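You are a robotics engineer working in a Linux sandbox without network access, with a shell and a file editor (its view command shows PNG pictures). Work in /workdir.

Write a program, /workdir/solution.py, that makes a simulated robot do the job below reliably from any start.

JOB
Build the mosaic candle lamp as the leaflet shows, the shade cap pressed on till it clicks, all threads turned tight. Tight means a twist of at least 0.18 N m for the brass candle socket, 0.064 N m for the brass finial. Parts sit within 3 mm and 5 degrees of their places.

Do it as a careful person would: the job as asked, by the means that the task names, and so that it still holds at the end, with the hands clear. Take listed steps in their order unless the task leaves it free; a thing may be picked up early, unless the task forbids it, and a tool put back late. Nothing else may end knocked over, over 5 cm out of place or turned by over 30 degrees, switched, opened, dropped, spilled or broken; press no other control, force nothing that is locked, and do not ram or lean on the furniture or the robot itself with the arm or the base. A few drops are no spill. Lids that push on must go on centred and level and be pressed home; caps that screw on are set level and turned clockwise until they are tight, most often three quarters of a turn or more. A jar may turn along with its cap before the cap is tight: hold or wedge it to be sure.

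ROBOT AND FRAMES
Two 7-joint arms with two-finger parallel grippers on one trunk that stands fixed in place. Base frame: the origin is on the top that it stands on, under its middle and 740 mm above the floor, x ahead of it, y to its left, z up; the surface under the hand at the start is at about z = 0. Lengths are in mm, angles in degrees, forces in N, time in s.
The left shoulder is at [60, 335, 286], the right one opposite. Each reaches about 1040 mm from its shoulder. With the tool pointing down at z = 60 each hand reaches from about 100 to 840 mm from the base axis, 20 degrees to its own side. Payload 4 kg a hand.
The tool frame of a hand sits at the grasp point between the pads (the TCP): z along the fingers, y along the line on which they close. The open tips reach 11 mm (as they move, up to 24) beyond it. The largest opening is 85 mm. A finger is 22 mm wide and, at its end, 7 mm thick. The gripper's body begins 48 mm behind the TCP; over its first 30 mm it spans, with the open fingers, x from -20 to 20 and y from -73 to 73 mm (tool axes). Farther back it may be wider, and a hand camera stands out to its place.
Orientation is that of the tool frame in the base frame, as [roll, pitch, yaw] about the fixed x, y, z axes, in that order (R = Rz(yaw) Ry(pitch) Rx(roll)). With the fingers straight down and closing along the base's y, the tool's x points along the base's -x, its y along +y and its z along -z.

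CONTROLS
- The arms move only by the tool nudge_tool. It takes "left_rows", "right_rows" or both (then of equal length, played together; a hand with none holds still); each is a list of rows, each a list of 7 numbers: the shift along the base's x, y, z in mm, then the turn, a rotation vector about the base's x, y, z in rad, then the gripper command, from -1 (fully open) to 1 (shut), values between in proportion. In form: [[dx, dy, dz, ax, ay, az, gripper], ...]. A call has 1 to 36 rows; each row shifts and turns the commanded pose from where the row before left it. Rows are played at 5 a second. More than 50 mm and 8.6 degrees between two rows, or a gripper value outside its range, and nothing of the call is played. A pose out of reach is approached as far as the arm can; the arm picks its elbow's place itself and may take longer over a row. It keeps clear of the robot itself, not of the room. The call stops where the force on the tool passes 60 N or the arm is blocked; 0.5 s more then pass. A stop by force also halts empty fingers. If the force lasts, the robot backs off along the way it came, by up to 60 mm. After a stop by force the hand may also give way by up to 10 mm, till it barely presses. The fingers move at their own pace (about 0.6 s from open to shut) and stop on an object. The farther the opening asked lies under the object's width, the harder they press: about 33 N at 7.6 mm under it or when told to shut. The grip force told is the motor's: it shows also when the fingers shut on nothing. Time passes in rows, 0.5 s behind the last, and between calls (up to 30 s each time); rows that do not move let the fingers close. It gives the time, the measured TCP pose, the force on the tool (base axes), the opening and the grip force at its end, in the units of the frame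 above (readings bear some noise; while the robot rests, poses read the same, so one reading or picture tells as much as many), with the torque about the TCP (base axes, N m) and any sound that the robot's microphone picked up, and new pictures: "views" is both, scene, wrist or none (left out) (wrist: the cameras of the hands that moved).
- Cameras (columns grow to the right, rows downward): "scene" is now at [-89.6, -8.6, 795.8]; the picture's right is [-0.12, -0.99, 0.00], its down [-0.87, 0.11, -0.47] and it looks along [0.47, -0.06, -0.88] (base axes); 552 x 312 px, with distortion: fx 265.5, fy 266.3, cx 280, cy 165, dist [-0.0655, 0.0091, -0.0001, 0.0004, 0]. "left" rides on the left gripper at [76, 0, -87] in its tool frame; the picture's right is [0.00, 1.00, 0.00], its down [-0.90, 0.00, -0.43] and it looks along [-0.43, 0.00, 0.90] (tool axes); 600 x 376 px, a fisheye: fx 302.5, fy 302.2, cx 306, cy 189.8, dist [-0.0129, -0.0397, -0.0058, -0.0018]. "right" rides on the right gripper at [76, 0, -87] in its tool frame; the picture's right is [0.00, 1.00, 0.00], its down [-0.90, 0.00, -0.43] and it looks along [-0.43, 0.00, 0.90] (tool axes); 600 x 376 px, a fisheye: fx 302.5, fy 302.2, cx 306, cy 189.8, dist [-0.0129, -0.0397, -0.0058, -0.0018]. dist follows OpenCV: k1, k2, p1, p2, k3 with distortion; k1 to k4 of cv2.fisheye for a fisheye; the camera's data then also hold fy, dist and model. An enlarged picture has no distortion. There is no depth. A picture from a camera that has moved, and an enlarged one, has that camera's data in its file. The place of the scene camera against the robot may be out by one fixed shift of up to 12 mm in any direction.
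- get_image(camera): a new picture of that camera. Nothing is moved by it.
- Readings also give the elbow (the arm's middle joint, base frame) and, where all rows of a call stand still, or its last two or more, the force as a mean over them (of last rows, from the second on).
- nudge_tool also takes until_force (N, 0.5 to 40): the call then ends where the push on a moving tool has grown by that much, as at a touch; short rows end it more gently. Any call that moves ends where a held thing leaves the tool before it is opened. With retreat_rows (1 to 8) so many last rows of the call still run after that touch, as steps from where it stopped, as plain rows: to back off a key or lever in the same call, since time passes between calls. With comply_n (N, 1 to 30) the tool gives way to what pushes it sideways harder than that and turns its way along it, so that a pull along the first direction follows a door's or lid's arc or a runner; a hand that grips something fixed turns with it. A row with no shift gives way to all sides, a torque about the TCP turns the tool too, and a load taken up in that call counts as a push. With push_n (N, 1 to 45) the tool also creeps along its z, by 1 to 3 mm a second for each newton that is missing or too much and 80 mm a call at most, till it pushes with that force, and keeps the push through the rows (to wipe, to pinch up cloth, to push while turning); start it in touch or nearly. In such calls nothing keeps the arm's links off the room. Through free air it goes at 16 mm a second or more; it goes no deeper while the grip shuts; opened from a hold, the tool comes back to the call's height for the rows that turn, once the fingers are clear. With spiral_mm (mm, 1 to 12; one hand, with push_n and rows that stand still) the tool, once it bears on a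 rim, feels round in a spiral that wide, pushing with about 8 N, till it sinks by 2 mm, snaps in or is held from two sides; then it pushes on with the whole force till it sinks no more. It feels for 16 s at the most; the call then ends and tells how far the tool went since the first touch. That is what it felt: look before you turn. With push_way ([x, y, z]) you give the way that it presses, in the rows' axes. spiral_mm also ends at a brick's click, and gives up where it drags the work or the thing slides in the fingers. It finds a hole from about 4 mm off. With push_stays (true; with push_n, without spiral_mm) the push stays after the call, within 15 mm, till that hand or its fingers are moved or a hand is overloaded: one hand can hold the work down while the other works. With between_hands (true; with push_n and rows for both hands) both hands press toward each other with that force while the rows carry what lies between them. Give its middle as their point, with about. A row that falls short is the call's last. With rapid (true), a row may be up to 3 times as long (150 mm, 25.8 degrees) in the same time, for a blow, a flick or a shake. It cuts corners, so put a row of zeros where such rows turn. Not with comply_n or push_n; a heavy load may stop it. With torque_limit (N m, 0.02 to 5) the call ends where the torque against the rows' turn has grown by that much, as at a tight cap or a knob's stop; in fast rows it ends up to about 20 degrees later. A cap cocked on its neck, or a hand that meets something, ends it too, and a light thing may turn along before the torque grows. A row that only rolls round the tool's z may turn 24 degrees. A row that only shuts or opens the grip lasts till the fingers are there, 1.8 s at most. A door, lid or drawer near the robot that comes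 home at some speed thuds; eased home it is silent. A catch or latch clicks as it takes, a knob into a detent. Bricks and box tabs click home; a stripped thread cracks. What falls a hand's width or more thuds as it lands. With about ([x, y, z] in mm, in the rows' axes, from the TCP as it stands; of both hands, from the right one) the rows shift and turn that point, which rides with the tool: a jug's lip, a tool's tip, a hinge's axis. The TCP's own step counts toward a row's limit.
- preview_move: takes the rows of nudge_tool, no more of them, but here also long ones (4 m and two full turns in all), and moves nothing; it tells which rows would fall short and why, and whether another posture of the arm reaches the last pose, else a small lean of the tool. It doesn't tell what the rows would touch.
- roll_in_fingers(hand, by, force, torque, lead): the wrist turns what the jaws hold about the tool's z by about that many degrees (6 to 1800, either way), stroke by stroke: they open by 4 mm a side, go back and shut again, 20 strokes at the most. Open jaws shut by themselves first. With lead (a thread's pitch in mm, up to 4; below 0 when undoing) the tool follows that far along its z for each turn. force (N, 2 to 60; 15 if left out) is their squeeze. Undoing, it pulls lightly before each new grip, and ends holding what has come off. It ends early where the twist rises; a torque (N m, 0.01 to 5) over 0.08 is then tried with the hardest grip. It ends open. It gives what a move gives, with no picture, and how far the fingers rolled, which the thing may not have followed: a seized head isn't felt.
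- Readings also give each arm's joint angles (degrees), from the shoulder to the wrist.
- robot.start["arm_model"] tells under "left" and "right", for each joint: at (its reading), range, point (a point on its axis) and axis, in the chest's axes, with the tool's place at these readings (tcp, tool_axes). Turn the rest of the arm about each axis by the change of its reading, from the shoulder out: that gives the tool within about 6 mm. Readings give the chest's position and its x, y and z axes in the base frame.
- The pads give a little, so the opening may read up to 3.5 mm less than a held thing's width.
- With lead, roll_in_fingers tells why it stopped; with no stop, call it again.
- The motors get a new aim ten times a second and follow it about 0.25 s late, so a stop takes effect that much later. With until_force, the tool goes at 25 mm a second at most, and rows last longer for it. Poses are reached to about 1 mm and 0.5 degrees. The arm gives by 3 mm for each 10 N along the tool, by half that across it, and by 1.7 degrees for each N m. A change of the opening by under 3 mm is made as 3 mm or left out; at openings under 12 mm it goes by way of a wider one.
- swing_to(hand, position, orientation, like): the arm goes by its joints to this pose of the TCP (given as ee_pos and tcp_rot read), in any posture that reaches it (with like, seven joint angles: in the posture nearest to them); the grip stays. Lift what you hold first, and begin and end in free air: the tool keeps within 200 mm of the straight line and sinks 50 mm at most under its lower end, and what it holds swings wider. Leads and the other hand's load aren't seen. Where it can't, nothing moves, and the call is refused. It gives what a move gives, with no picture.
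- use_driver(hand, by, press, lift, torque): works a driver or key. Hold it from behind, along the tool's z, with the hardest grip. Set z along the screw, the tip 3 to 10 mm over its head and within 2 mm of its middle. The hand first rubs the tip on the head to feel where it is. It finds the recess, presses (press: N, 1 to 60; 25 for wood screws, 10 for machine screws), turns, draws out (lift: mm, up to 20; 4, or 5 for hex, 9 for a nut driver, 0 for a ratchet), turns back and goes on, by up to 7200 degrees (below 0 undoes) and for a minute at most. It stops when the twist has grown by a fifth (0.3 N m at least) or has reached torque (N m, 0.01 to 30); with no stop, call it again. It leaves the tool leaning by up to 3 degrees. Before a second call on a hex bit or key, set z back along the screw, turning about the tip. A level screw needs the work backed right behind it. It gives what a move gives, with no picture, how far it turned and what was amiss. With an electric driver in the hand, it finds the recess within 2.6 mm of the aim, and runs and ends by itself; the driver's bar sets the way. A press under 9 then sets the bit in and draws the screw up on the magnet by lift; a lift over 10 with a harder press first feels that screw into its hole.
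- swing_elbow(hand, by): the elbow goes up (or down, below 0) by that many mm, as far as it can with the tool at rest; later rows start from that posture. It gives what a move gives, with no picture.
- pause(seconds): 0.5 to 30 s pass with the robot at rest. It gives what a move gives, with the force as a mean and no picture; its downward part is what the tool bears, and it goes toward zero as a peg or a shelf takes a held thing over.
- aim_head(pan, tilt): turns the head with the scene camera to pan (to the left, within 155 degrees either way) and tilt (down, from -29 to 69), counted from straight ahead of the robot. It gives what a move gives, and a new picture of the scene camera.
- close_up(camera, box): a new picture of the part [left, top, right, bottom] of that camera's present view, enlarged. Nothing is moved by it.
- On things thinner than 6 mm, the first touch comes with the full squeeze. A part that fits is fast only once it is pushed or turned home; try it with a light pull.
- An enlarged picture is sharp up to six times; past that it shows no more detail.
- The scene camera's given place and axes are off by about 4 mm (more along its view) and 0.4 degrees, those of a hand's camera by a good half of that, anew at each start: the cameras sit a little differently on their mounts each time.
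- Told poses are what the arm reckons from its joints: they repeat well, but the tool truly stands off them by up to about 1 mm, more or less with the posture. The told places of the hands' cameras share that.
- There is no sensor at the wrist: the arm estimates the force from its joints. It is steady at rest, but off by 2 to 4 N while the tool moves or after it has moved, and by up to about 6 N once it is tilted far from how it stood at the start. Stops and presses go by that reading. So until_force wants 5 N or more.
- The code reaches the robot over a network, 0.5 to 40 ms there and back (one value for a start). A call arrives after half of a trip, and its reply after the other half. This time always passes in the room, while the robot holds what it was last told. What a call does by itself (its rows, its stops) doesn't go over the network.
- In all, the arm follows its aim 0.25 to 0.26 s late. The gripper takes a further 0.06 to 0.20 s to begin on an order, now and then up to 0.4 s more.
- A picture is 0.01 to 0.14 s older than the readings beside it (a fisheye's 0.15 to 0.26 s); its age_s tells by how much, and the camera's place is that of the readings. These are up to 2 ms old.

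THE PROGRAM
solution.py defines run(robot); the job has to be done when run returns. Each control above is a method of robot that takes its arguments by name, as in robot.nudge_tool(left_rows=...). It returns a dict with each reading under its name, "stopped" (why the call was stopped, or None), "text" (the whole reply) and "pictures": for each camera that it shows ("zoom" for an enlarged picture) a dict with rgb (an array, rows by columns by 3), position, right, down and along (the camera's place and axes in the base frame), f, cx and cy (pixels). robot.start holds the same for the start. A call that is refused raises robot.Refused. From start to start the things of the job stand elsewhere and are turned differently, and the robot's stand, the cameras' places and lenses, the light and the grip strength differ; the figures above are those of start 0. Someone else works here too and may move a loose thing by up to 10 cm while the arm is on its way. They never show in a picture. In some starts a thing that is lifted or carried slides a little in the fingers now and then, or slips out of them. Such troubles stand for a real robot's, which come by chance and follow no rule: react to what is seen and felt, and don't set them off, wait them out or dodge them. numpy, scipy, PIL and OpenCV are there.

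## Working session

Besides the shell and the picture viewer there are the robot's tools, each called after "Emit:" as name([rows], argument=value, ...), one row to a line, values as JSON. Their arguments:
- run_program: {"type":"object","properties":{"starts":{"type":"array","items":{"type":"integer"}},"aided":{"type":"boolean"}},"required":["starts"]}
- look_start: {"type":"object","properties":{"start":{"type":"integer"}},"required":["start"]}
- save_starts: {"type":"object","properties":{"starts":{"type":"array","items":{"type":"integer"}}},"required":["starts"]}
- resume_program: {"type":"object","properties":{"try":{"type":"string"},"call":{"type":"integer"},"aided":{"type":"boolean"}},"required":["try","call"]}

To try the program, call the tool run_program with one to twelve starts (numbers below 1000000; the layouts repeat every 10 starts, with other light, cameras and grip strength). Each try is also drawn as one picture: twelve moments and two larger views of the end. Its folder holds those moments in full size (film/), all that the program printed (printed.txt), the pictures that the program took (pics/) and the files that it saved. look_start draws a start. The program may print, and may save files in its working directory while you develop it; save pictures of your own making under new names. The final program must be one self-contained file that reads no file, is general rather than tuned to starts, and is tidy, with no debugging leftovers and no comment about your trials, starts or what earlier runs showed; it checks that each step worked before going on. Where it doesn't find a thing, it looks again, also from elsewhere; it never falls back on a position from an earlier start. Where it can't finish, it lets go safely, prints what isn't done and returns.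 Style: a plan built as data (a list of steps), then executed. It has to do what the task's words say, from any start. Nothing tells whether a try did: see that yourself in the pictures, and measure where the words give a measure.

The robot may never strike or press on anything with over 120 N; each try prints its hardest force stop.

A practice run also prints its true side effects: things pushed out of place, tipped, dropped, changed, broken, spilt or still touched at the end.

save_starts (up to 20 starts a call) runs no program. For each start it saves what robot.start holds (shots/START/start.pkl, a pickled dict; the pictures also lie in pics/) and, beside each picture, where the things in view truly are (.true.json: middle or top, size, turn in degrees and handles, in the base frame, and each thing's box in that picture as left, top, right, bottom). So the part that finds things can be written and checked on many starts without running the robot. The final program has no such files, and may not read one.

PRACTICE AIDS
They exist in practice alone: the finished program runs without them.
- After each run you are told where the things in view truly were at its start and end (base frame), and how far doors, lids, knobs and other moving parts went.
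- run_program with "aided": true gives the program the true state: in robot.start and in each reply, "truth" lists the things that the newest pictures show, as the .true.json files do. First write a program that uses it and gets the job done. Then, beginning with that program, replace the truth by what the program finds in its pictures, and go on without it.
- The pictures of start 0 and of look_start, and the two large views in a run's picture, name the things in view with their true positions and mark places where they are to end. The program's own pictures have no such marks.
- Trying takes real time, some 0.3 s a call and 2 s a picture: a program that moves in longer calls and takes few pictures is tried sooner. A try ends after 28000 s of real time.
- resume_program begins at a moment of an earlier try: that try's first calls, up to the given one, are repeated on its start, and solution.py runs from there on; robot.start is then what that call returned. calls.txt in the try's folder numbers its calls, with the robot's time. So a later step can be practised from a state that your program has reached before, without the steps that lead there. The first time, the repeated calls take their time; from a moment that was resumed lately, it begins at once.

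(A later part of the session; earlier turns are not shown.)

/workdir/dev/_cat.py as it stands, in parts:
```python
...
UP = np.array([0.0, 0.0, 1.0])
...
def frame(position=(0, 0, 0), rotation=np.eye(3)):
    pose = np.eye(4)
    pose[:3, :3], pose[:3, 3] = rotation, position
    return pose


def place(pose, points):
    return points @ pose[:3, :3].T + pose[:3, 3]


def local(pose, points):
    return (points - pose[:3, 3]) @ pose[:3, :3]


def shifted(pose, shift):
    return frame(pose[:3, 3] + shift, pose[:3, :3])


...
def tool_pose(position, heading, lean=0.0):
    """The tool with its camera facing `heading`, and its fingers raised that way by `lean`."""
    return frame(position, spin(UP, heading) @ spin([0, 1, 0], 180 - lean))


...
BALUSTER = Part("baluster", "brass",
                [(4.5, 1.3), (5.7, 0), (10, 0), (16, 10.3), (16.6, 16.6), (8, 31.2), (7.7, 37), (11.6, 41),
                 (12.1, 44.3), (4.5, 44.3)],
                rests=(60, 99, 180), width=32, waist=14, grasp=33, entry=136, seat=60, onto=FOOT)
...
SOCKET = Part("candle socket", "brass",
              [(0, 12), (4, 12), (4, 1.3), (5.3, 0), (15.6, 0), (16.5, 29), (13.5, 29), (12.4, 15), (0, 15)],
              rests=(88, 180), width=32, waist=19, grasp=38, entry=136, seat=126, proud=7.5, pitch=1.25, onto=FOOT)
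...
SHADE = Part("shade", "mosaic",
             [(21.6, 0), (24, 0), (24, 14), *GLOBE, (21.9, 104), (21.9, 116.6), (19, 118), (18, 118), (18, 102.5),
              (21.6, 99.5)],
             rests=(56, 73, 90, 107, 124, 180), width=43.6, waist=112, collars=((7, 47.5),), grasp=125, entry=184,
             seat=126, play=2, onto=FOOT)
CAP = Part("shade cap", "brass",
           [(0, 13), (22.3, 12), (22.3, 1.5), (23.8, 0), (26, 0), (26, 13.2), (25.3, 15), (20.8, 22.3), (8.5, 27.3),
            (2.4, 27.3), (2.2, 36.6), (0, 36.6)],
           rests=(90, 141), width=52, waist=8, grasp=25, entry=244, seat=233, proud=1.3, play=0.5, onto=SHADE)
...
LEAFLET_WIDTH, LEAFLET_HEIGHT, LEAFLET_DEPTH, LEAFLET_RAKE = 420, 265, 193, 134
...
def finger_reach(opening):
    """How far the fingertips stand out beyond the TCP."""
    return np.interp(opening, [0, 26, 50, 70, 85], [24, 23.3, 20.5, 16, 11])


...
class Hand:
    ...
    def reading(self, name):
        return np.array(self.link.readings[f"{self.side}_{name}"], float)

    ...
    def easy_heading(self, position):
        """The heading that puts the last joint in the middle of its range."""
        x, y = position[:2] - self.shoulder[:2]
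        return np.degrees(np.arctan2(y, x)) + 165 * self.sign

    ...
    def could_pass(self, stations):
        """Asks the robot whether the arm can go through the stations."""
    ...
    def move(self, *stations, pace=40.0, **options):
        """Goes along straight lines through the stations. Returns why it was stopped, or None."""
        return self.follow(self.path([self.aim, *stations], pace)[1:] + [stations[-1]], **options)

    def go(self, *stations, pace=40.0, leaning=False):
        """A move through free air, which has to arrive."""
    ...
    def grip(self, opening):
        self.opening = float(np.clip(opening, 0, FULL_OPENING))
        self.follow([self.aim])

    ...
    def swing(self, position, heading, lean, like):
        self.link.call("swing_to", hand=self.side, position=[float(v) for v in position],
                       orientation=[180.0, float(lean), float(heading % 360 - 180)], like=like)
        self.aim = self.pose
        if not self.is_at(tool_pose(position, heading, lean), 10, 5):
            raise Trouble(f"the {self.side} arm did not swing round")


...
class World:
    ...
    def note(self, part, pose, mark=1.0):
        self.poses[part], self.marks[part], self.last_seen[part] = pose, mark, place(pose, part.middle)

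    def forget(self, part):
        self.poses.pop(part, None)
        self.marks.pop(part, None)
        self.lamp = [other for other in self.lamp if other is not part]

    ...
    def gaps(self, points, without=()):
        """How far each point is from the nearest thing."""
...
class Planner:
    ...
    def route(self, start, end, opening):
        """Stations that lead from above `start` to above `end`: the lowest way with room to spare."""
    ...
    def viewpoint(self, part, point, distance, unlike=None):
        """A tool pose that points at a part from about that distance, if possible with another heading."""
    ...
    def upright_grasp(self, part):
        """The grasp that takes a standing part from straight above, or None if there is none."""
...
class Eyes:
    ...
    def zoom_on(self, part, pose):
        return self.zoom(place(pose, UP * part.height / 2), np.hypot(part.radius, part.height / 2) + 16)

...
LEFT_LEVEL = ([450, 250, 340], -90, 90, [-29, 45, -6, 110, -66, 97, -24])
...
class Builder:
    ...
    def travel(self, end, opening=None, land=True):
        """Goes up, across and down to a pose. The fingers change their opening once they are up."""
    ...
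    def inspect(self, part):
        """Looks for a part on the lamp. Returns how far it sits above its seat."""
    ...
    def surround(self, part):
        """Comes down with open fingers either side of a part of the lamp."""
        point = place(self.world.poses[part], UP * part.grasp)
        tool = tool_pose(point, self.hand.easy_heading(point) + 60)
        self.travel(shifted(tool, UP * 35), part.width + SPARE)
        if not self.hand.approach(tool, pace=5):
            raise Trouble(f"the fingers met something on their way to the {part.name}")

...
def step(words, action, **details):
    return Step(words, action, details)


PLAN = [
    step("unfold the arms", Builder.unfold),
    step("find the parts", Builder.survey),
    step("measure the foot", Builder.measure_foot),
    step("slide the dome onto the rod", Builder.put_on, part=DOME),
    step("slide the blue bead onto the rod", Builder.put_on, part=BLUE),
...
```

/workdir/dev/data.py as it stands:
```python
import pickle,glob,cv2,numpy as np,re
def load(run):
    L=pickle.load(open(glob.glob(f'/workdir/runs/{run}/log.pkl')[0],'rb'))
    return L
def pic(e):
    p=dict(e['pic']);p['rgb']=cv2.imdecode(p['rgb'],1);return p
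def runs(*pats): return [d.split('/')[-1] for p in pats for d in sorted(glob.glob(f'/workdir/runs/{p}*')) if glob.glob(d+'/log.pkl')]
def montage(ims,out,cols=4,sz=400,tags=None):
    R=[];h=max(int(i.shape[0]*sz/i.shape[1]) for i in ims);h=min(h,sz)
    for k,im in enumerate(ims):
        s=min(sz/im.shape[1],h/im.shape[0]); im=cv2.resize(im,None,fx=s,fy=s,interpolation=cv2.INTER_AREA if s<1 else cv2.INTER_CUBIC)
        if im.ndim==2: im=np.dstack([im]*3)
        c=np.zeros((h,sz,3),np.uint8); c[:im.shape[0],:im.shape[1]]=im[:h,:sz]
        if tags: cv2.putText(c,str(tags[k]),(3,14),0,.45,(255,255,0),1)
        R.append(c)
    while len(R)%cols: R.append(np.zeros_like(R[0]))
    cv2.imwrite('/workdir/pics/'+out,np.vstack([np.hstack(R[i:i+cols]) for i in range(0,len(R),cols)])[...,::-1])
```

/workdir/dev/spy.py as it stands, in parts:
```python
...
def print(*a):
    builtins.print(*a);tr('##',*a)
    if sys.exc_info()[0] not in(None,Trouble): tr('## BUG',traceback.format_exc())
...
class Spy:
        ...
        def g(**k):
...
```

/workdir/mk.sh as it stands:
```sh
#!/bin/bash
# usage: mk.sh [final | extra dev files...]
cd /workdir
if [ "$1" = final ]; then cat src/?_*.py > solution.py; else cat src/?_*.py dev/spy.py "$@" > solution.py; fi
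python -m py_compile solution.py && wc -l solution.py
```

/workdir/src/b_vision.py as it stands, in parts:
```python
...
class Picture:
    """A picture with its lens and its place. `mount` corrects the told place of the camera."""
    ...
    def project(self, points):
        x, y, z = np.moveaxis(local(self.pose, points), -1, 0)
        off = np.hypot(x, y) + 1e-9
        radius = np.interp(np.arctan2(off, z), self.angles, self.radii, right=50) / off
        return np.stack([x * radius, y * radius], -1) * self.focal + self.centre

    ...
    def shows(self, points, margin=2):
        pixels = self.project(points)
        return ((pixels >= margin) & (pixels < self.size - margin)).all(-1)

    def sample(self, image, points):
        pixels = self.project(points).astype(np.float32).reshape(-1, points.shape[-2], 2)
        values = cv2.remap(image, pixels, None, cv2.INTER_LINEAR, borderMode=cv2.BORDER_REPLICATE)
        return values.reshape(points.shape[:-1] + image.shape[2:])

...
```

```bash
cd /workdir && for s in 1037 1030 1044; do grep -A16 "STEP press the cap" runs/030_start$s/trace.txt | grep -v "close_up\|get_image" | sed -E 's/q \[[^]]*\] el [0-9]+//; s/ +/ /g' | cut -c1-200; echo; done; for f in runs/0{23,24,25,29,30}_*/trace.txt; do echo -n "$(grep -h '> inspect shade cap' $f | head -2 | awk '{printf "%s ",$NF}') $(grep -h 'snap' $f | head -1 | sed -E 's/.* r ([0-9]+) \[[^]]*, ([0-9.]+)\] \[.*F \[.*, ([-0-9.]+)\] Tz.* w (\S+) .*press_home<carry (.{6}).*/z \2 F \3 \5/') | "; done | fold -w 200
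```

```text
=== STEP press the cap until it clicks after call 494
 #495 810.3 r 3 [459.9, -222.3, 306.1] [180, 0, 31] F [1.0, 0.0, -1.7] Tz -0.04 w 14.0 0 travel<press_home 
 #496 811.2 r 2 [460.1, -220.9, 287.9] [180, 0, 31] F [-0.1, -1.2, 0.5] Tz 0.15 w 14.0 0 press_home<carry 
 #497 815.3 r 18 [461.0, -221.6, 284.2] [180, -1, 31] F [-4.4, -3.0, 23.4] Tz 0.13 w 14.3 1 press_home<carry snap 
 #498 816.3 r 2 [460.4, -221.8, 304.8] [180, 0, 31] F [-0.5, -1.7, 0.6] Tz -0.08 w 14.0 0 press_home<carry 
 #499 817.9 r 3 [506.4, -193.4, 304.7] [-180, 0, 31] F [-1.6, -0.6, 0.3] Tz -0.11 w 85.0 0 travel<round_the_lamp<inspect 
 > fit_near shade mark 0.70 [ 460.9 -221.3 126. ] err [-0.1 -0.3 -0. ] tilt 0.0/0
 > fit_near shade cap mark 0.72 [ 460.4 -221.2 234.2] err [-0.7 -0.4 0.5] tilt 0.7/0
 > inspect shade cap 1.2
=== TRUE brass shade cap [461.0, -221.0, 252.0] [234.0, 270.0] tilt 0 yaw -52.0 foot [461.0, -222.0, 68.0] 162.0
=== STEP start the finial on the cap after call 502
 #503 823.8 r 16 [296.2, -245.4, 136.4] [-180, 0, 96] F [-2.4, -1.2, 0.1] Tz -0.05 w 85.0 0 travel<look_at<locate 
 > recognise upright of 1 at [ 296.9 -245. ]: finial 0.83 [ 299.7 -246.4 0. ] err [-1.3 -0.4 0.2] tilt 0.0/0

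=== STEP press the cap until it clicks after call 463
 #464 831.1 r 3 [441.9, -138.5, 304.7] [180, 0, 42] F [0.4, -0.4, -0.4] Tz 0.05 w 14.0 0 travel<press_home 
 #465 832.1 r 2 [442.0, -138.9, 288.5] [-180, 0, 42] F [-1.6, -0.7, 0.9] Tz 0.05 w 14.0 0 press_home<carry 
 #466 836.4 r 19 [443.4, -138.7, 283.2] [180, 0, 42] F [-2.7, -4.4, 23.1] Tz 0.12 w 14.8 2 press_home<carry snap 
 #467 837.3 r 2 [442.0, -138.8, 304.1] [-180, 0, 42] F [-0.6, -0.4, -0.7] Tz -0.01 w 14.0 0 press_home<carry 
 #468 838.5 r 3 [481.6, -102.3, 304.9] [-180, 0, 42] F [-0.7, -1.1, 0.7] Tz 0.07 w 85.3 0 travel<round_the_lamp<inspect 
 > fit_near shade mark 0.63 [ 442.4 -137.7 126. ] err [-0.6 2.3 -0. ] tilt 0.0/0
 > fit_near shade cap mark 0.68 [ 442.1 -138.2 233.2] err [-1. 1.7 0.5] tilt 0.5/0
 > inspect shade cap 0.2
=== TRUE brass shade cap [443.0, -140.0, 251.0] [233.0, 269.0] tilt 0 yaw -40.0 foot [442.0, -140.0, 68.0] 144.0
=== STEP start the finial on the cap after call 471
 #472 843.6 r 12 [339.8, -49.2, 129.4] [180, 20, 87] F [0.6, -1.6, -0.3] Tz -0.02 w 85.3 0 travel<look_at<locate 
 > recognise upright of 1 at [336.9 -90.5]: finial 0.96 [337.3 -91.7 0. ] err [-0.7 1.3 0.2] tilt 0.0/0

=== STEP press the cap until it clicks after call 508
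 #509 888.1 r 3 [476.3, -118.6, 305.4] [-180, 0, 42] F [-1.8, 0.2, -2.1] Tz 0.07 w 14.4 0 travel<press_home 
 #510 889.0 r 2 [477.7, -119.7, 287.3] [180, 0, 43] F [-1.0, 0.5, -2.3] Tz -0.03 w 14.4 0 press_home<carry 
 #511 893.1 r 18 [476.9, -117.8, 283.5] [180, -1, 42] F [-1.7, -3.2, 20.1] Tz 0.17 w 14.4 2 press_home<carry snap 
 #512 894.0 r 2 [475.8, -117.6, 305.0] [180, 0, 43] F [-2.4, 0.4, -1.5] Tz 0.06 w 14.4 0 press_home<carry 
 #513 895.2 r 3 [515.1, -80.7, 305.1] [180, 0, 42] F [0.1, 0.2, -1.6] Tz 0.04 w 85.1 0 travel<round_the_lamp<inspect 
 > fit_near shade mark 0.58 [ 477.6 -118. 126. ] err [-0.4 -0. -0. ] tilt 0.0/0
 > fit_near shade cap mark 0.65 [ 477.2 -118.6 233.2] err [-1. -0.6 0.5] tilt 0.6/0
 > inspect shade cap 0.2
=== TRUE brass shade cap [478.0, -118.0, 251.0] [233.0, 269.0] tilt 0 yaw -14.0 foot [477.0, -119.0, 68.0] 143.0
=== STEP start the finial on the cap after call 516
 #517 900.2 r 12 [328.3, -138.3, 136.0] [-180, 0, 51] F [0.5, -0.3, -1.8] Tz 0.11 w 85.1 0 travel<look_at<locate 
 > recognise upright of 1 at [ 329.1 -138.2]: finial 0.79 [ 325.4 -137.9 -0. ] err [-1.6 -0.9 0.1] tilt 0.0/0

  |   |   |   |   |   |   |   |   |   | 1.4 0.2  z 283.7 F 1.0 row 18 | 1.3 0.2  z 283.1 F 20.3  snap  | 1.5 0.3  z 283.1 F 24.1  snap  | 1.3 0.3  z 283.1 F 20.9  snap  | 1.4 0.3  z 283.8 F 20.8  snap
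  | 1.2 0.4  z 283.6 F 3.5 row 19 | 1.7 0.6  z 283.6 F 24.1  snap  | 1.2 0.2  z 283.7 F 3.1 row 19 | 1.4 0.4  z 283.2 F 23.3  snap  | 1.2 0.3  z 282.8 F 19.8  snap  |   | 1.3 0.2  z 283.8 F 2.2 row 19
 | 1.5 0.3  z 283.3 F 24.9  snap  | 1.6 0.6  z 282.2 F 18.1  snap  |   |   |   |   |   | 1.1 0.2  z 283.7 F 2.0 row 19 | 1.0 0.1  z 283.7 F 2.3 row 17 | 1.2 0.2  z 284.3 F 1.4 row 18 | 1.3 0.2  z 282.
7 F 18.2  snap  | 1.3 0.1  z 283.6 F 24.4  snap  |   |   | 1.3 0.4  z 283.7 F 21.5  snap  | 1.4 0.4  z 283.9 F -2.8 row 17 | 1.1 0.2  z 283.2 F 23.1  snap  | 1.1 -0.0  z 283.3 F 21.5  snap  | 1.4 0.4 
 z 283.2 F 24.1  snap  | 1.4 1.2  z 284.2 F 23.4  snap  | 1.2 0.0  z 283.5 F 3.1 row 18 | 1.3 0.2  z 283.2 F 22.2  snap  | 1.4 0.2  z 283.7 F 2.4 row 19 | 1.2 0.1  z 283.1 F 25.8  snap  | 1.2 0.2  z 2
83.5 F 20.1  snap  | 1.4 0.2  z 283.6 F 25.0  snap  | 
```

```bash
cd /workdir && cat > dev/res.py <<'E'
RESUME=('030_start1037','start the finial on the cap')
def again(b):
    for f in (25,40):
        b.hand.heard=''
        hand,opening,part=b.hand,14,CAP
        top = max(height for radius, height in part.section if radius > opening / 2)
        point = place(b.world.poses[part], UP * (top + finger_reach(opening)))
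        tool = tool_pose(point, hand.easy_heading(point)+(90 if f==40 else 0))
        b.travel(shifted(tool, UP * 20), opening)
        hand.go(shifted(tool, UP * 3))
        hand.move(shifted(tool, -UP * 20), pace=1, until_force=f)
        hand.move(shifted(tool, UP * 20))
        print(f,hand.heard,b.inspect(CAP))
    b.surround(CAP);b.hand.grip(0);b.hand.move(shifted(b.hand.aim,UP*5),pace=1);print(b.hand.reading('force'));b.eyes.zoom_on(CAP,b.world.poses[CAP]);b.hand.move(shifted(b.hand.aim,-UP*5),pace=1);b.hand.grip(70);print(b.inspect(CAP))
PLAN[:]=[step('start the finial on the cap',again)]
E
./mk.sh dev/res.py; sed -n 500,504p runs/030_start1037/calls.txt | cut -c1-100
```

```text
1730 solution.py
500 819.0 s pause
501 819.0 s close_up
502 819.5 s close_up
503 823.8 s nudge_tool
504 824.9 s pause
```

Emit:
resume_program(try="030_start1037", call=502, aided=true)

```text
start 1037: the program ran to its end; ended at 863 s after 29 calls; force stops 0; side effects: none; picture: runs/031_start1037/film.png
truly, at the start (base frame, mm): brass lamp foot middle [433.0, -154.0, 68.0], turned 163.0 degrees; brass dome middle [684.0, -156.0, 12.0], turned 159.0 degrees; blue bead middle [355.0, -26.0, 9.0], turned 123.0 degrees; brass baluster middle [686.0, -263.0, 22.0], turned 162.0 degrees; red bead middle [584.0, -90.0, 9.0], turned 111.0 degrees; brass shade ring middle [311.0, 22.0, 8.0], turned 137.0 degrees; short lamp candle middle [572.0, -266.0, 19.0], turned 124.0 degrees; mosaic lamp shade middle [196.0, -50.0, 59.0], turned 104.0 degrees; brass candle socket middle [386.0, 193.0, 15.0], turned -42.0 degrees; brass shade cap middle [726.0, -330.0, 18.0], turned -79.0 degrees; brass finial middle [301.0, -246.0, 20.0], turned -57.0 degrees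; leaflet middle [422.0, -479.0, 133.0], turned 130.0 degrees
truly, at the end (base frame, mm): brass lamp foot middle [461.0, -222.0, 68.0], turned 162.0 degrees; brass dome middle [461.0, -222.0, 30.0], turned 161.0 degrees; blue bead middle [461.0, -221.0, 51.0], turned 29.0 degrees; brass baluster middle [461.0, -222.0, 82.0], turned -141.0 degrees; red bead middle [461.0, -221.0, 113.0], turned -5.0 degrees; brass shade ring middle [461.0, -221.0, 129.0], turned 97.0 degrees; short lamp candle middle [460.0, -222.0, 160.0], turned 132.0 degrees; mosaic lamp shade middle [460.0, -222.0, 185.0], turned 52.0 degrees; brass candle socket middle [461.0, -222.0, 140.0], turned -101.0 degrees; brass shade cap middle [460.0, -221.0, 252.0], turned -52.0 degrees; brass finial middle [301.0, -246.0, 20.0], turned -57.0 degrees; leaflet middle [422.0, -479.0, 133.0], turned 130.0 degrees
25  1.2304645883204444
40  1.2356192591012984
[ 0.3  1.1 -3.2]
1.169790018956661
The lamp is built.
```

```bash
cd /workdir && grep -v "close_up\|get_image" runs/031_start1037/trace.txt | sed -E 's/q \[[^]]*\] el [0-9]+//; s/ +/ /g' | cut -c1-170 | head -36; cd dev; python - <<'E'
from lib import *
L=load('031_start1037');L0=load('030_start1044')
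a=[e for e in L if e['tag'].startswith('sight_fitted')][0];b=[e for e in L0 if e['tag'].startswith('sight_fitted') and e['step'].startswith('press')][0]
montage([pic(a)['rgb'],pic(b)['rgb']],'v1.png',2,500,['1037','1044'])
E
```

```text
=== STEP start the finial on the cap after call 502
 #503 820.8 r 3 [459.7, -222.7, 305.7] [-180, 0, 31] F [0.0, 1.5, 0.6] Tz -0.11 w 14.0 0 travel<again<carry 
 #504 821.7 r 2 [460.4, -221.2, 288.2] [-180, 0, 31] F [-1.4, -0.7, 0.3] Tz 0.02 w 14.0 0 again<carry 
 #505 826.1 r 25 [461.3, -221.3, 284.9] [180, 0, 31] F [-1.2, -0.3, 2.1] Tz -0.01 w 14.0 0 again<carry row 19 : the force on the tool changed by as much as was as 
 #506 827.1 r 2 [459.0, -222.3, 304.5] [180, 0, 31] F [1.0, -0.9, -1.1] Tz -0.18 w 14.0 0 again<carry 
 #507 828.2 r 3 [505.4, -193.8, 304.2] [180, 0, 31] F [-1.7, -2.5, 0.0] Tz 0.02 w 85.0 0 travel<round_the_lamp<inspect 
 > fit_near shade mark 0.71 [ 461. -221.2 126. ] err [-1. -0.2 -0. ] tilt 0.0/0
 > fit_near shade cap mark 0.73 [ 460.5 -221. 234.2] err [-1.6 -0.2 0.5] tilt 0.7/0
 > inspect shade cap 1.2
## 25 1.2304645883204444
 #511 833.4 r 13 [459.9, -221.4, 305.7] [-180, 0, 121] F [-1.3, 0.4, -0.6] Tz -0.06 w 13.6 0 travel<again<carry 
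 #512 834.4 r 2 [460.1, -221.4, 288.0] [-180, 0, 121] F [-0.9, 0.6, 1.3] Tz -0.12 w 13.6 0 again<carry 
 #513 839.7 r 24 [461.4, -220.9, 284.0] [179, 0, 121] F [-7.5, -1.2, 35.6] Tz -0.09 w 14.7 4 again<carry 
 #514 840.7 r 2 [459.2, -222.9, 286.1] [-179, 0, 121] F [-0.1, 1.7, -0.8] Tz -0.15 w 13.6 0 again<carry 
 #515 843.8 r 13 [506.0, -193.6, 305.7] [-180, 0, 31] F [0.0, -1.2, -1.4] Tz -0.04 w 85.0 0 travel<round_the_lamp<inspect 
 > fit_near shade mark 0.68 [ 460.5 -221.5 126. ] err [-0.5 -0.5 -0. ] tilt 0.0/0
 > fit_near shade cap mark 0.72 [ 460.1 -221.4 234.2] err [-1. -0.6 0.5] tilt 0.7/0
 > inspect shade cap 1.2
## 40 1.2356192591012984
 #519 848.2 r 9 [459.1, -221.7, 294.6] [180, 0, 91] F [0.2, 0.6, 0.7] Tz 0.03 w 72.4 0 travel<surround<again 
 #520 850.6 r 9 [459.6, -221.6, 258.6] [-180, 0, 91] F [-1.0, -1.3, 2.3] Tz 0.02 w 72.4 0 approach<surround<again<carry 
 #521 852.0 r 1 [460.3, -221.6, 259.5] [-180, 0, 91] F [0.2, -0.7, 1.1] Tz -0.05 w 52.1 42 grip<again<carry 
 #522 853.7 r 6 [460.1, -221.7, 263.4] [-180, 0, 91] F [0.3, 1.1, -3.2] Tz -0.03 w 52.1 42 again<carry 
## [ 0.3 1.1 -3.2]
CHANGE mosaic lamp shade [461.0, -221.0, 185.0] -> [460.0, -222.0, 189.0] tilt 0
CHANGE brass shade cap [461.0, -221.0, 252.0] -> [460.0, -221.0, 256.0] tilt 0
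 #525 856.6 r 6 [460.3, -221.5, 259.3] [-180, 0, 91] F [-0.9, 1.1, 1.3] Tz 0.02 w 52.1 42 again<carry 
 #526 857.5 r 1 [460.3, -221.6, 259.2] [-180, 0, 91] F [-1.1, 1.0, 1.4] Tz 0.01 w 70.0 0 grip<again<carry 
 #527 858.4 r 2 [460.2, -221.6, 283.8] [-180, 0, 91] F [-1.5, -1.0, -1.1] Tz 0.0 w 70.0 0 travel<round_the_lamp<inspect 
 #528 861.0 r 10 [506.5, -193.6, 305.7] [-180, 0, 31] F [-2.4, -0.1, 0.6] Tz 0.01 w 84.7 0 travel<round_the_lamp<inspect 
CHANGE mosaic lamp shade [460.0, -222.0, 189.0] -> [460.0, -222.0, 185.0] tilt 0
CHANGE brass shade cap [460.0, -221.0, 256.0] -> [460.0, -221.0, 252.0] tilt 0
 > fit_near shade mark 0.70 [ 459.8 -221.4 126. ] err [-0.2 0.6 -0. ] tilt 0.0/0
 > fit_near shade cap mark 0.74 [ 459.3 -221.3 234.2] err [-0.8 -0.5 0.5] tilt 0.7/0
 > inspect shade cap 1.2
## 1.169790018956661
```

View /workdir/pics/v1.png

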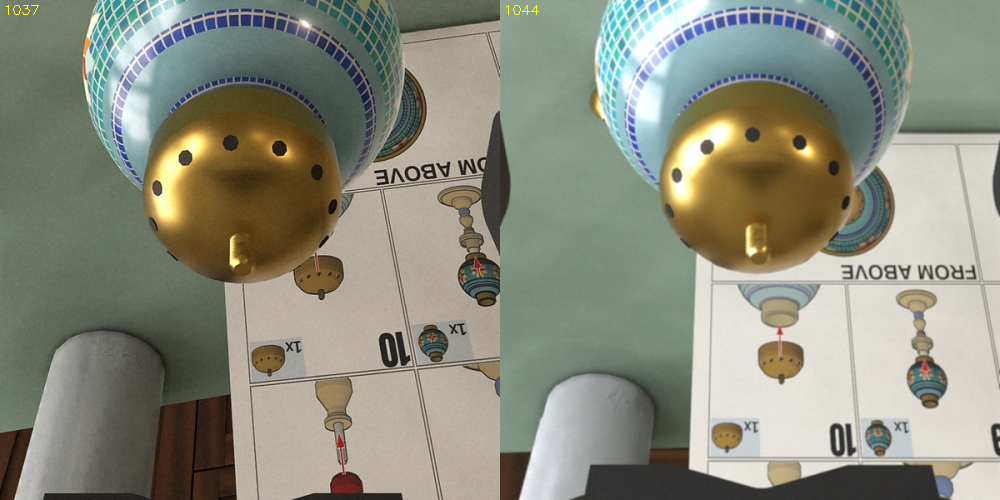

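View /workdir/runs/030_start1043/film.png

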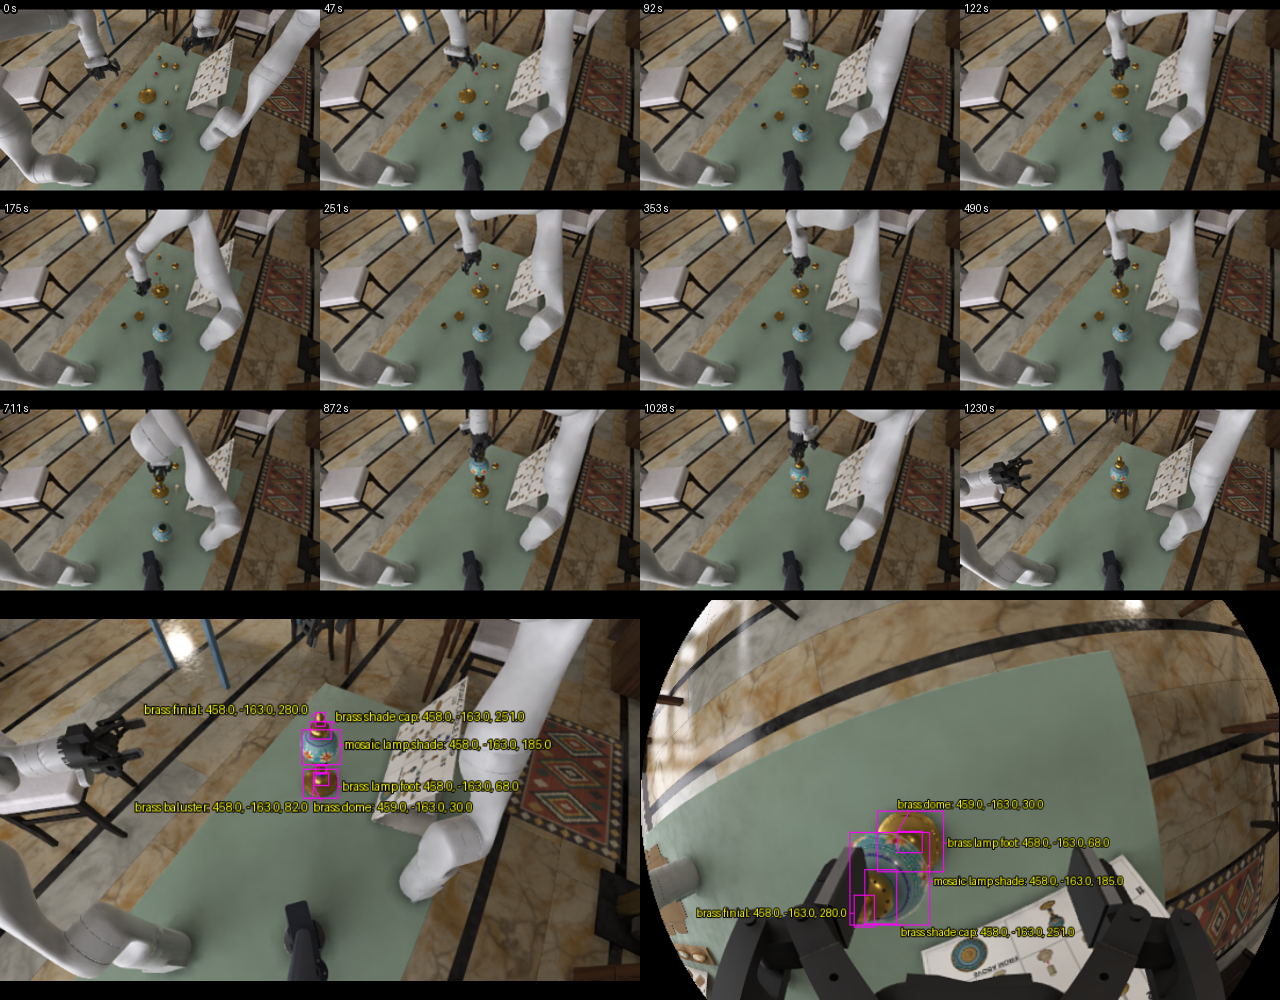

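```bash
cd /workdir/dev && cat > leafall.py <<'E'
from lib import *
ims=[];tags=[]
for r in runs('029_'):
    L=load(r);S=pickle.load(open(f'../runs/{r}/states.pkl','rb'));lf=S['measure the foot']['leaflet']
    v,u=np.mgrid[1:0:450j,-210:210:636j];pts=place(lf,np.dstack([-v*LEAFLET_RAKE,u,v*LEAFLET_HEIGHT]))
    best=None
    for e in L:
        if not e['tag'].startswith('wide'): continue
        P=Picture(pic(e),e['mount'],e['table']);sh=P.shows(pts[::30,::30]).mean()
        gl=local(e['tool'],pts[::30,::30].reshape(-1,3));pix=P.project(pts[::30,::30].reshape(-1,3))
        free=((pix[:,1]<270)).mean();area=cv2.contourArea(cv2.convexHull(np.float32(np.clip(pix,0,[600,376]))))
        s=sh**4*free**2*area
        if best is None or s>best[0]: best=(s,P)
    ims.append(np.uint8(np.clip(best[1].sample(best[1].rgb,pts)*1.2,0,255)));tags.append(r)
montage(ims,'v1.png',3,500,tags)
E
python leafall.py; grep -il "leaflet" *.py ../*.md ../notes* 2>/dev/null | head; ls ../pics | head -80 | tr '\n' ' '
```

```text
_cat.py
leaf.py
leaf2.py
leaf6.py
leaf7.py
leaf8.py
leafall.py
mc.py
spy.py
truth_job.py
leaf.png leaf3.png leaf4.png leaf5.png m.png m1.png m2.png onl2.png scenes.png v1.png 
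```

View /workdir/pics/v1.png

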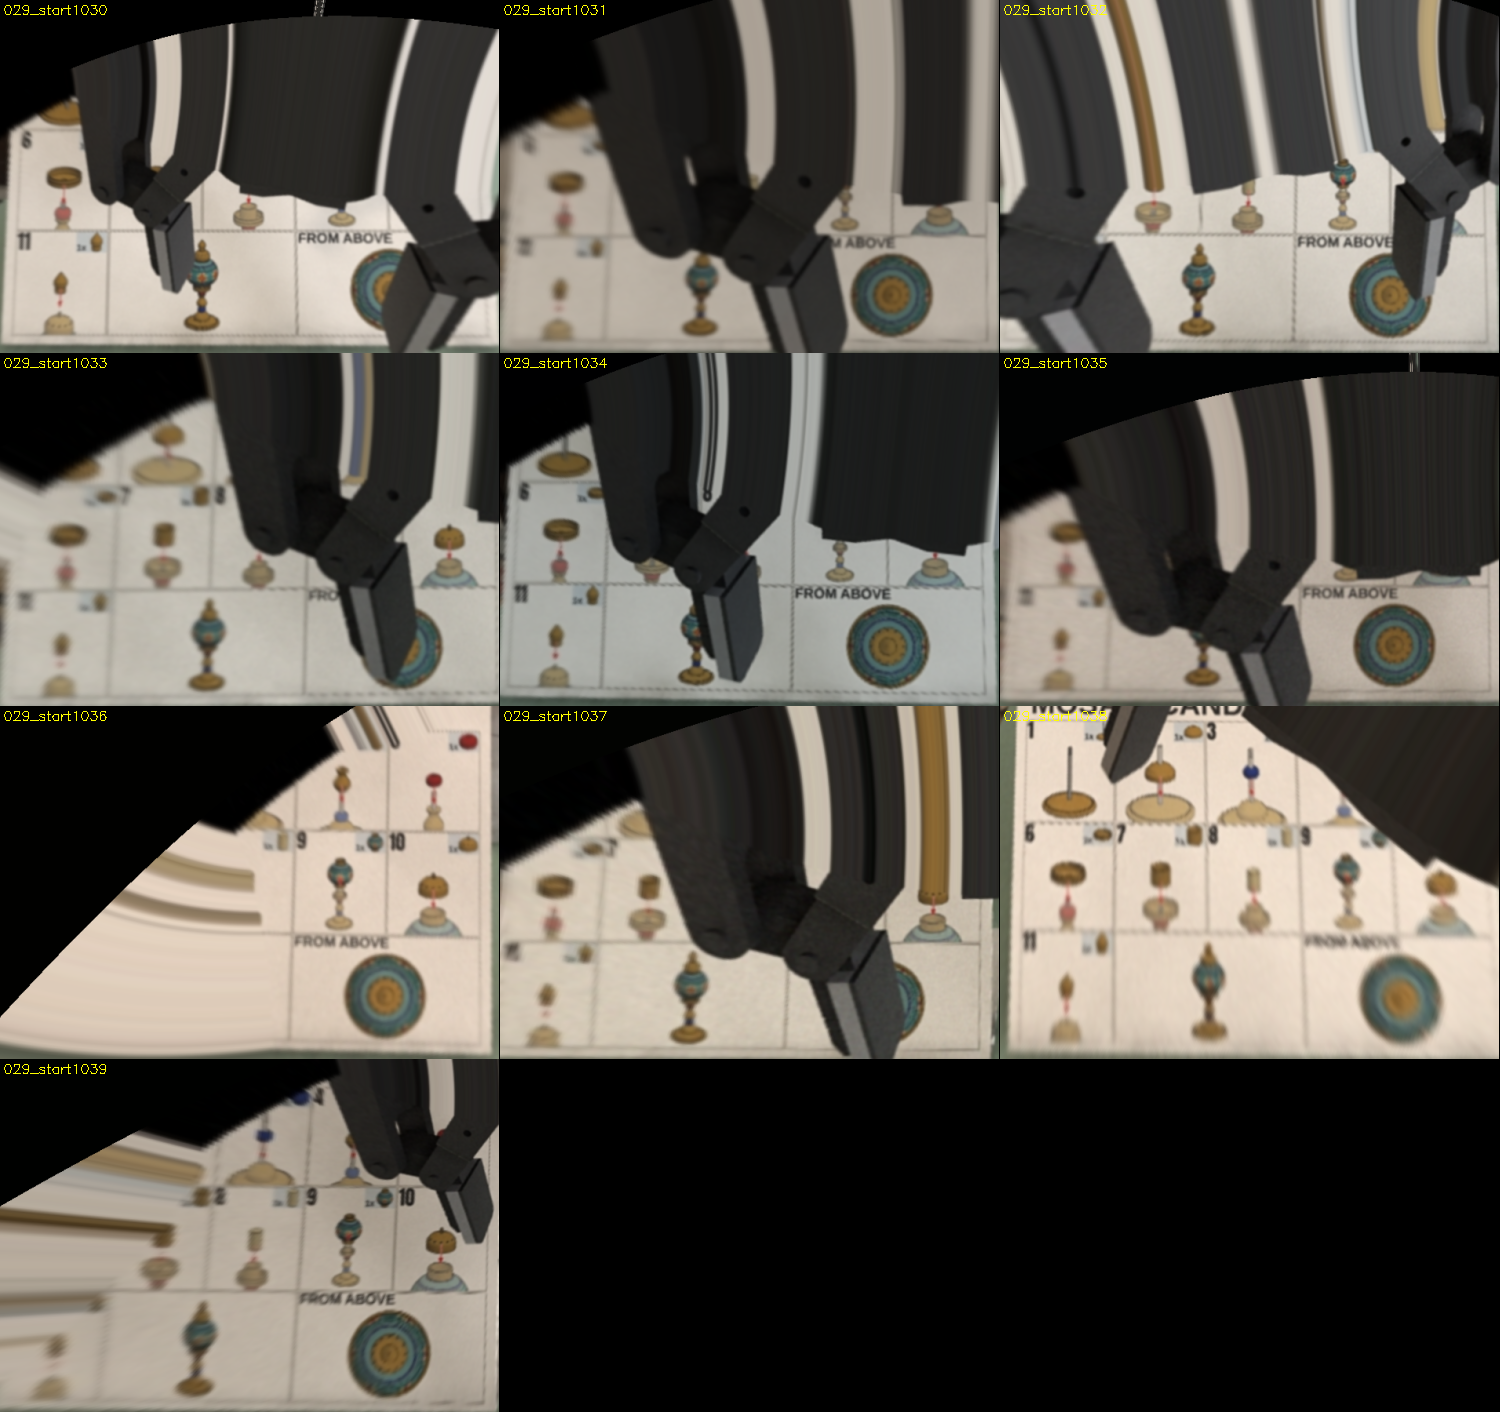

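```bash
cd /workdir && python - <<'E'
import json,glob,numpy as np,collections
D=collections.defaultdict(dict)
for s in range(10):
    for f in glob.glob(f'shots/{s}/pics/*.true.json'):
        t=json.load(open(f));t=t if isinstance(t,list) else t.get('things',t)
        for o in t:
            if 'centre' in o: D[o['name']][s]=o['centre'][:2]+[o.get('yaw',0)]
for n,d in D.items():
    a=np.array(list(d.values()));print('%-20s'%n,len(a),'min',a.min(0),'max',a.max(0),'sd',a.std(0).round())
for n in('mosaic lamp shade','brass lamp foot','leaflet','brass finial'): print(n,[tuple(map(int,v)) for v in D[n].values()])
E
```

```text
brass lamp foot      10 min [ 338. -200.  119.] max [478. -59. 175.] sd [40. 41. 18.]
brass dome           10 min [ 480. -353.  109.] max [703. -74. 161.] sd [65. 69. 17.]
blue bead            10 min [223. -29.  99.] max [497. 152. 157.] sd [91. 63. 18.]
brass baluster       10 min [ 496. -361.  109.] max [ 752. -234.  164.] sd [79. 36. 18.]
red bead             10 min [ 561. -247.  107.] max [668.  -1. 166.] sd [34. 75. 19.]
brass shade ring     10 min [252. -60. 111.] max [404.  54. 169.] sd [44. 36. 19.]
short lamp candle    10 min [ 393. -383.  103.] max [ 589. -153.  169.] sd [62. 65. 22.]
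mosaic lamp shade    10 min [103. -98. 104.] max [203. 178. 166.] sd [34. 95. 21.]
brass candle socket  10 min [235.  16. -77.] max [385. 237.  -9.] sd [50. 63. 24.]
brass shade cap      10 min [ 514. -433.  -79.] max [ 726. -280.   -6.] sd [68. 47. 22.]
brass finial         10 min [ 196. -246.  -75.] max [352.  53.  -6.] sd [42. 85. 23.]
leaflet              10 min [ 244. -492.  124.] max [ 422. -235.  145.] sd [50. 73.  6.]
mosaic lamp shade [(136, 51, 145), (145, -62, 165), (116, 151, 166), (165, -98, 112), (203, 109, 128), (103, 178, 107), (197, 91, 128), (196, -50, 104), (151, -74, 138), (189, 74, 128)]
brass lamp foot [(443, -140, 146), (477, -158, 119), (338, -59, 137), (443, -73, 159), (478, -119, 144), (389, -84, 165), (435, -113, 122), (433, -154, 163), (464, -200, 133), (415, -147, 175)]
leaflet [(368, -370, 132), (421, -459, 130), (244, -235, 130), (395, -476, 145), (409, -423, 132), (381, -406, 124), (375, -425, 127), (422, -479, 130), (359, -492, 140), (419, -483, 126)]
brass finial [(338, -93, -16), (336, -166, -6), (281, 53, -44), (352, -176, -26), (327, -137, -48), (196, -45, -75), (289, -75, -57), (301, -246, -57), (314, -160, -9), (314, -227, -66)]
```

```bash
cd /workdir && cat > dev/reach.py <<'E'
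def reach(b):
    h,pl,w=b.hand,b.planner,b.world
    def test(part,x,y):
        w.poses.clear();w.note(part,frame([x,y,0]))
        if w.gaps(np.array([[x,y,50.]]),[part])[0]<part.radius+5: return '.'
        try:
            v=pl.viewpoint(part,place(w.poses[part],part.middle),100+part.height/2);g=pl.upright_grasp(part)
            if g is None: return 'n'
            a=[*pl.route(h.aim,v,85),v]
            if not h.could_pass(a): return 'v'
            up=shifted(g.tool,UP*40);a+=[*pl.route(v,up,g.opening),g.tool]
            if not h.could_pass(a): return 'g'
            hov=tool_pose([430,-130,part.entry+10+part.grasp],h.easy_heading(np.array([430,-130])))
            w.forget(part);a+=[*pl.route(g.tool,hov,g.opening)]
            return 'o' if h.could_pass(a) else 'c'
        except Trouble as t: return 'T'
    for x in (30,60,90,120): builtins.print('shade',x,''.join(test(SHADE,x,y) for y in range(-180,301,30)))
    for x in (100,150,200,300,400,500): builtins.print('socket',x,''.join(test(SOCKET,x,y) for y in range(-180,391,30)))
    for x in (760,800,840,880): builtins.print('bal',x,''.join(test(BALUSTER,x,y) for y in range(-540,31,30)))
    w.poses.clear();l=b.helper;l.swing(*LEFT_LEVEL)
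    for x in range(200,641,40):
        s=''
        for y in range(-320,101,30):
            tool=tool_pose([x,y,241],-90,90);s+='o' if l.could_pass([shifted(tool,-100*tool[:3,2]),tool]) else '-'
        builtins.print('left',x,s)
PLAN[1:]=[step('reach',reach)]
E
./mk.sh dev/reach.py
```

```text
1741 solution.py
```

Emit:
run_program(starts=[8], aided=true)

```text
start 8: the program ran to its end; ended at 64 s after 580 calls; force stops 0; side effects: none; picture: runs/032_start8/film.png
truly, at the start (base frame, mm): brass lamp foot middle [464.0, -200.0, 68.0], turned 133.0 degrees; brass dome middle [661.0, -353.0, 12.0], turned 134.0 degrees; blue bead middle [486.0, -29.0, 9.0], turned 102.0 degrees; brass baluster middle [496.0, -361.0, 22.0], turned 124.0 degrees; red bead middle [652.0, -247.0, 9.0], turned 135.0 degrees; brass shade ring middle [377.0, -60.0, 8.0], turned 162.0 degrees; short lamp candle middle [580.0, -383.0, 19.0], turned 103.0 degrees; mosaic lamp shade middle [151.0, -74.0, 59.0], turned 138.0 degrees; brass candle socket middle [249.0, 16.0, 15.0], turned -9.0 degrees; brass shade cap middle [705.0, -433.0, 18.0], turned -24.0 degrees; brass finial middle [314.0, -160.0, 20.0], turned -9.0 degrees; leaflet middle [359.0, -492.0, 133.0], turned 140.0 degrees
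truly, at the end (base frame, mm): brass lamp foot middle [464.0, -200.0, 68.0], turned 133.0 degrees; brass dome middle [661.0, -353.0, 12.0], turned 134.0 degrees; blue bead middle [486.0, -29.0, 9.0], turned 102.0 degrees; brass baluster middle [496.0, -361.0, 22.0], turned 124.0 degrees; red bead middle [652.0, -247.0, 9.0], turned 135.0 degrees; brass shade ring middle [377.0, -60.0, 8.0], turned 162.0 degrees; short lamp candle middle [580.0, -383.0, 19.0], turned 103.0 degrees; mosaic lamp shade middle [151.0, -74.0, 59.0], turned 138.0 degrees; brass candle socket middle [249.0, 16.0, 15.0], turned -9.0 degrees; brass shade cap middle [705.0, -433.0, 18.0], turned -24.0 degrees; brass finial middle [314.0, -160.0, 20.0], turned -9.0 degrees; leaflet middle [359.0, -492.0, 133.0], turned 140.0 degrees
shade 30 nno.......oooo...
shade 60 nnoo.....ooooo...
shade 90 nnooo...oooooo...
shade 120 nnoooooooooooo...
socket 100 nnnooooooooooon.....
socket 150 nnnoooooooooooognnnn
socket 200 nnooooooooooooooooon
socket 300 oooooooooooooooooonn
socket 400 oooooooooooooooonnnn
socket 500 oooooooooooooonnnnnn
bal 760 nnoooooooooonnnnnnnn
bal 800 nnnnnnnnnnnnnnnnnnnn
bal 840 nnnnnnnnnnnnnnnnnnnn
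bal 880 nnnnnnnnnnnnnnnnnnnn
left 200 ---------------
left 240 oooo-----------
left 280 ooooooo-------o
left 320 ooooooooooooooo
left 360 ooooooooooooooo
left 400 ooooooooooooooo
left 440 ooooooooooooooo
left 480 ooooooooooooooo
left 520 ooooooooooooooo
left 560 ooooooooooooooo
left 600 ooooooooooooooo
left 640 ooooooooooooooo
The lamp is built.
```

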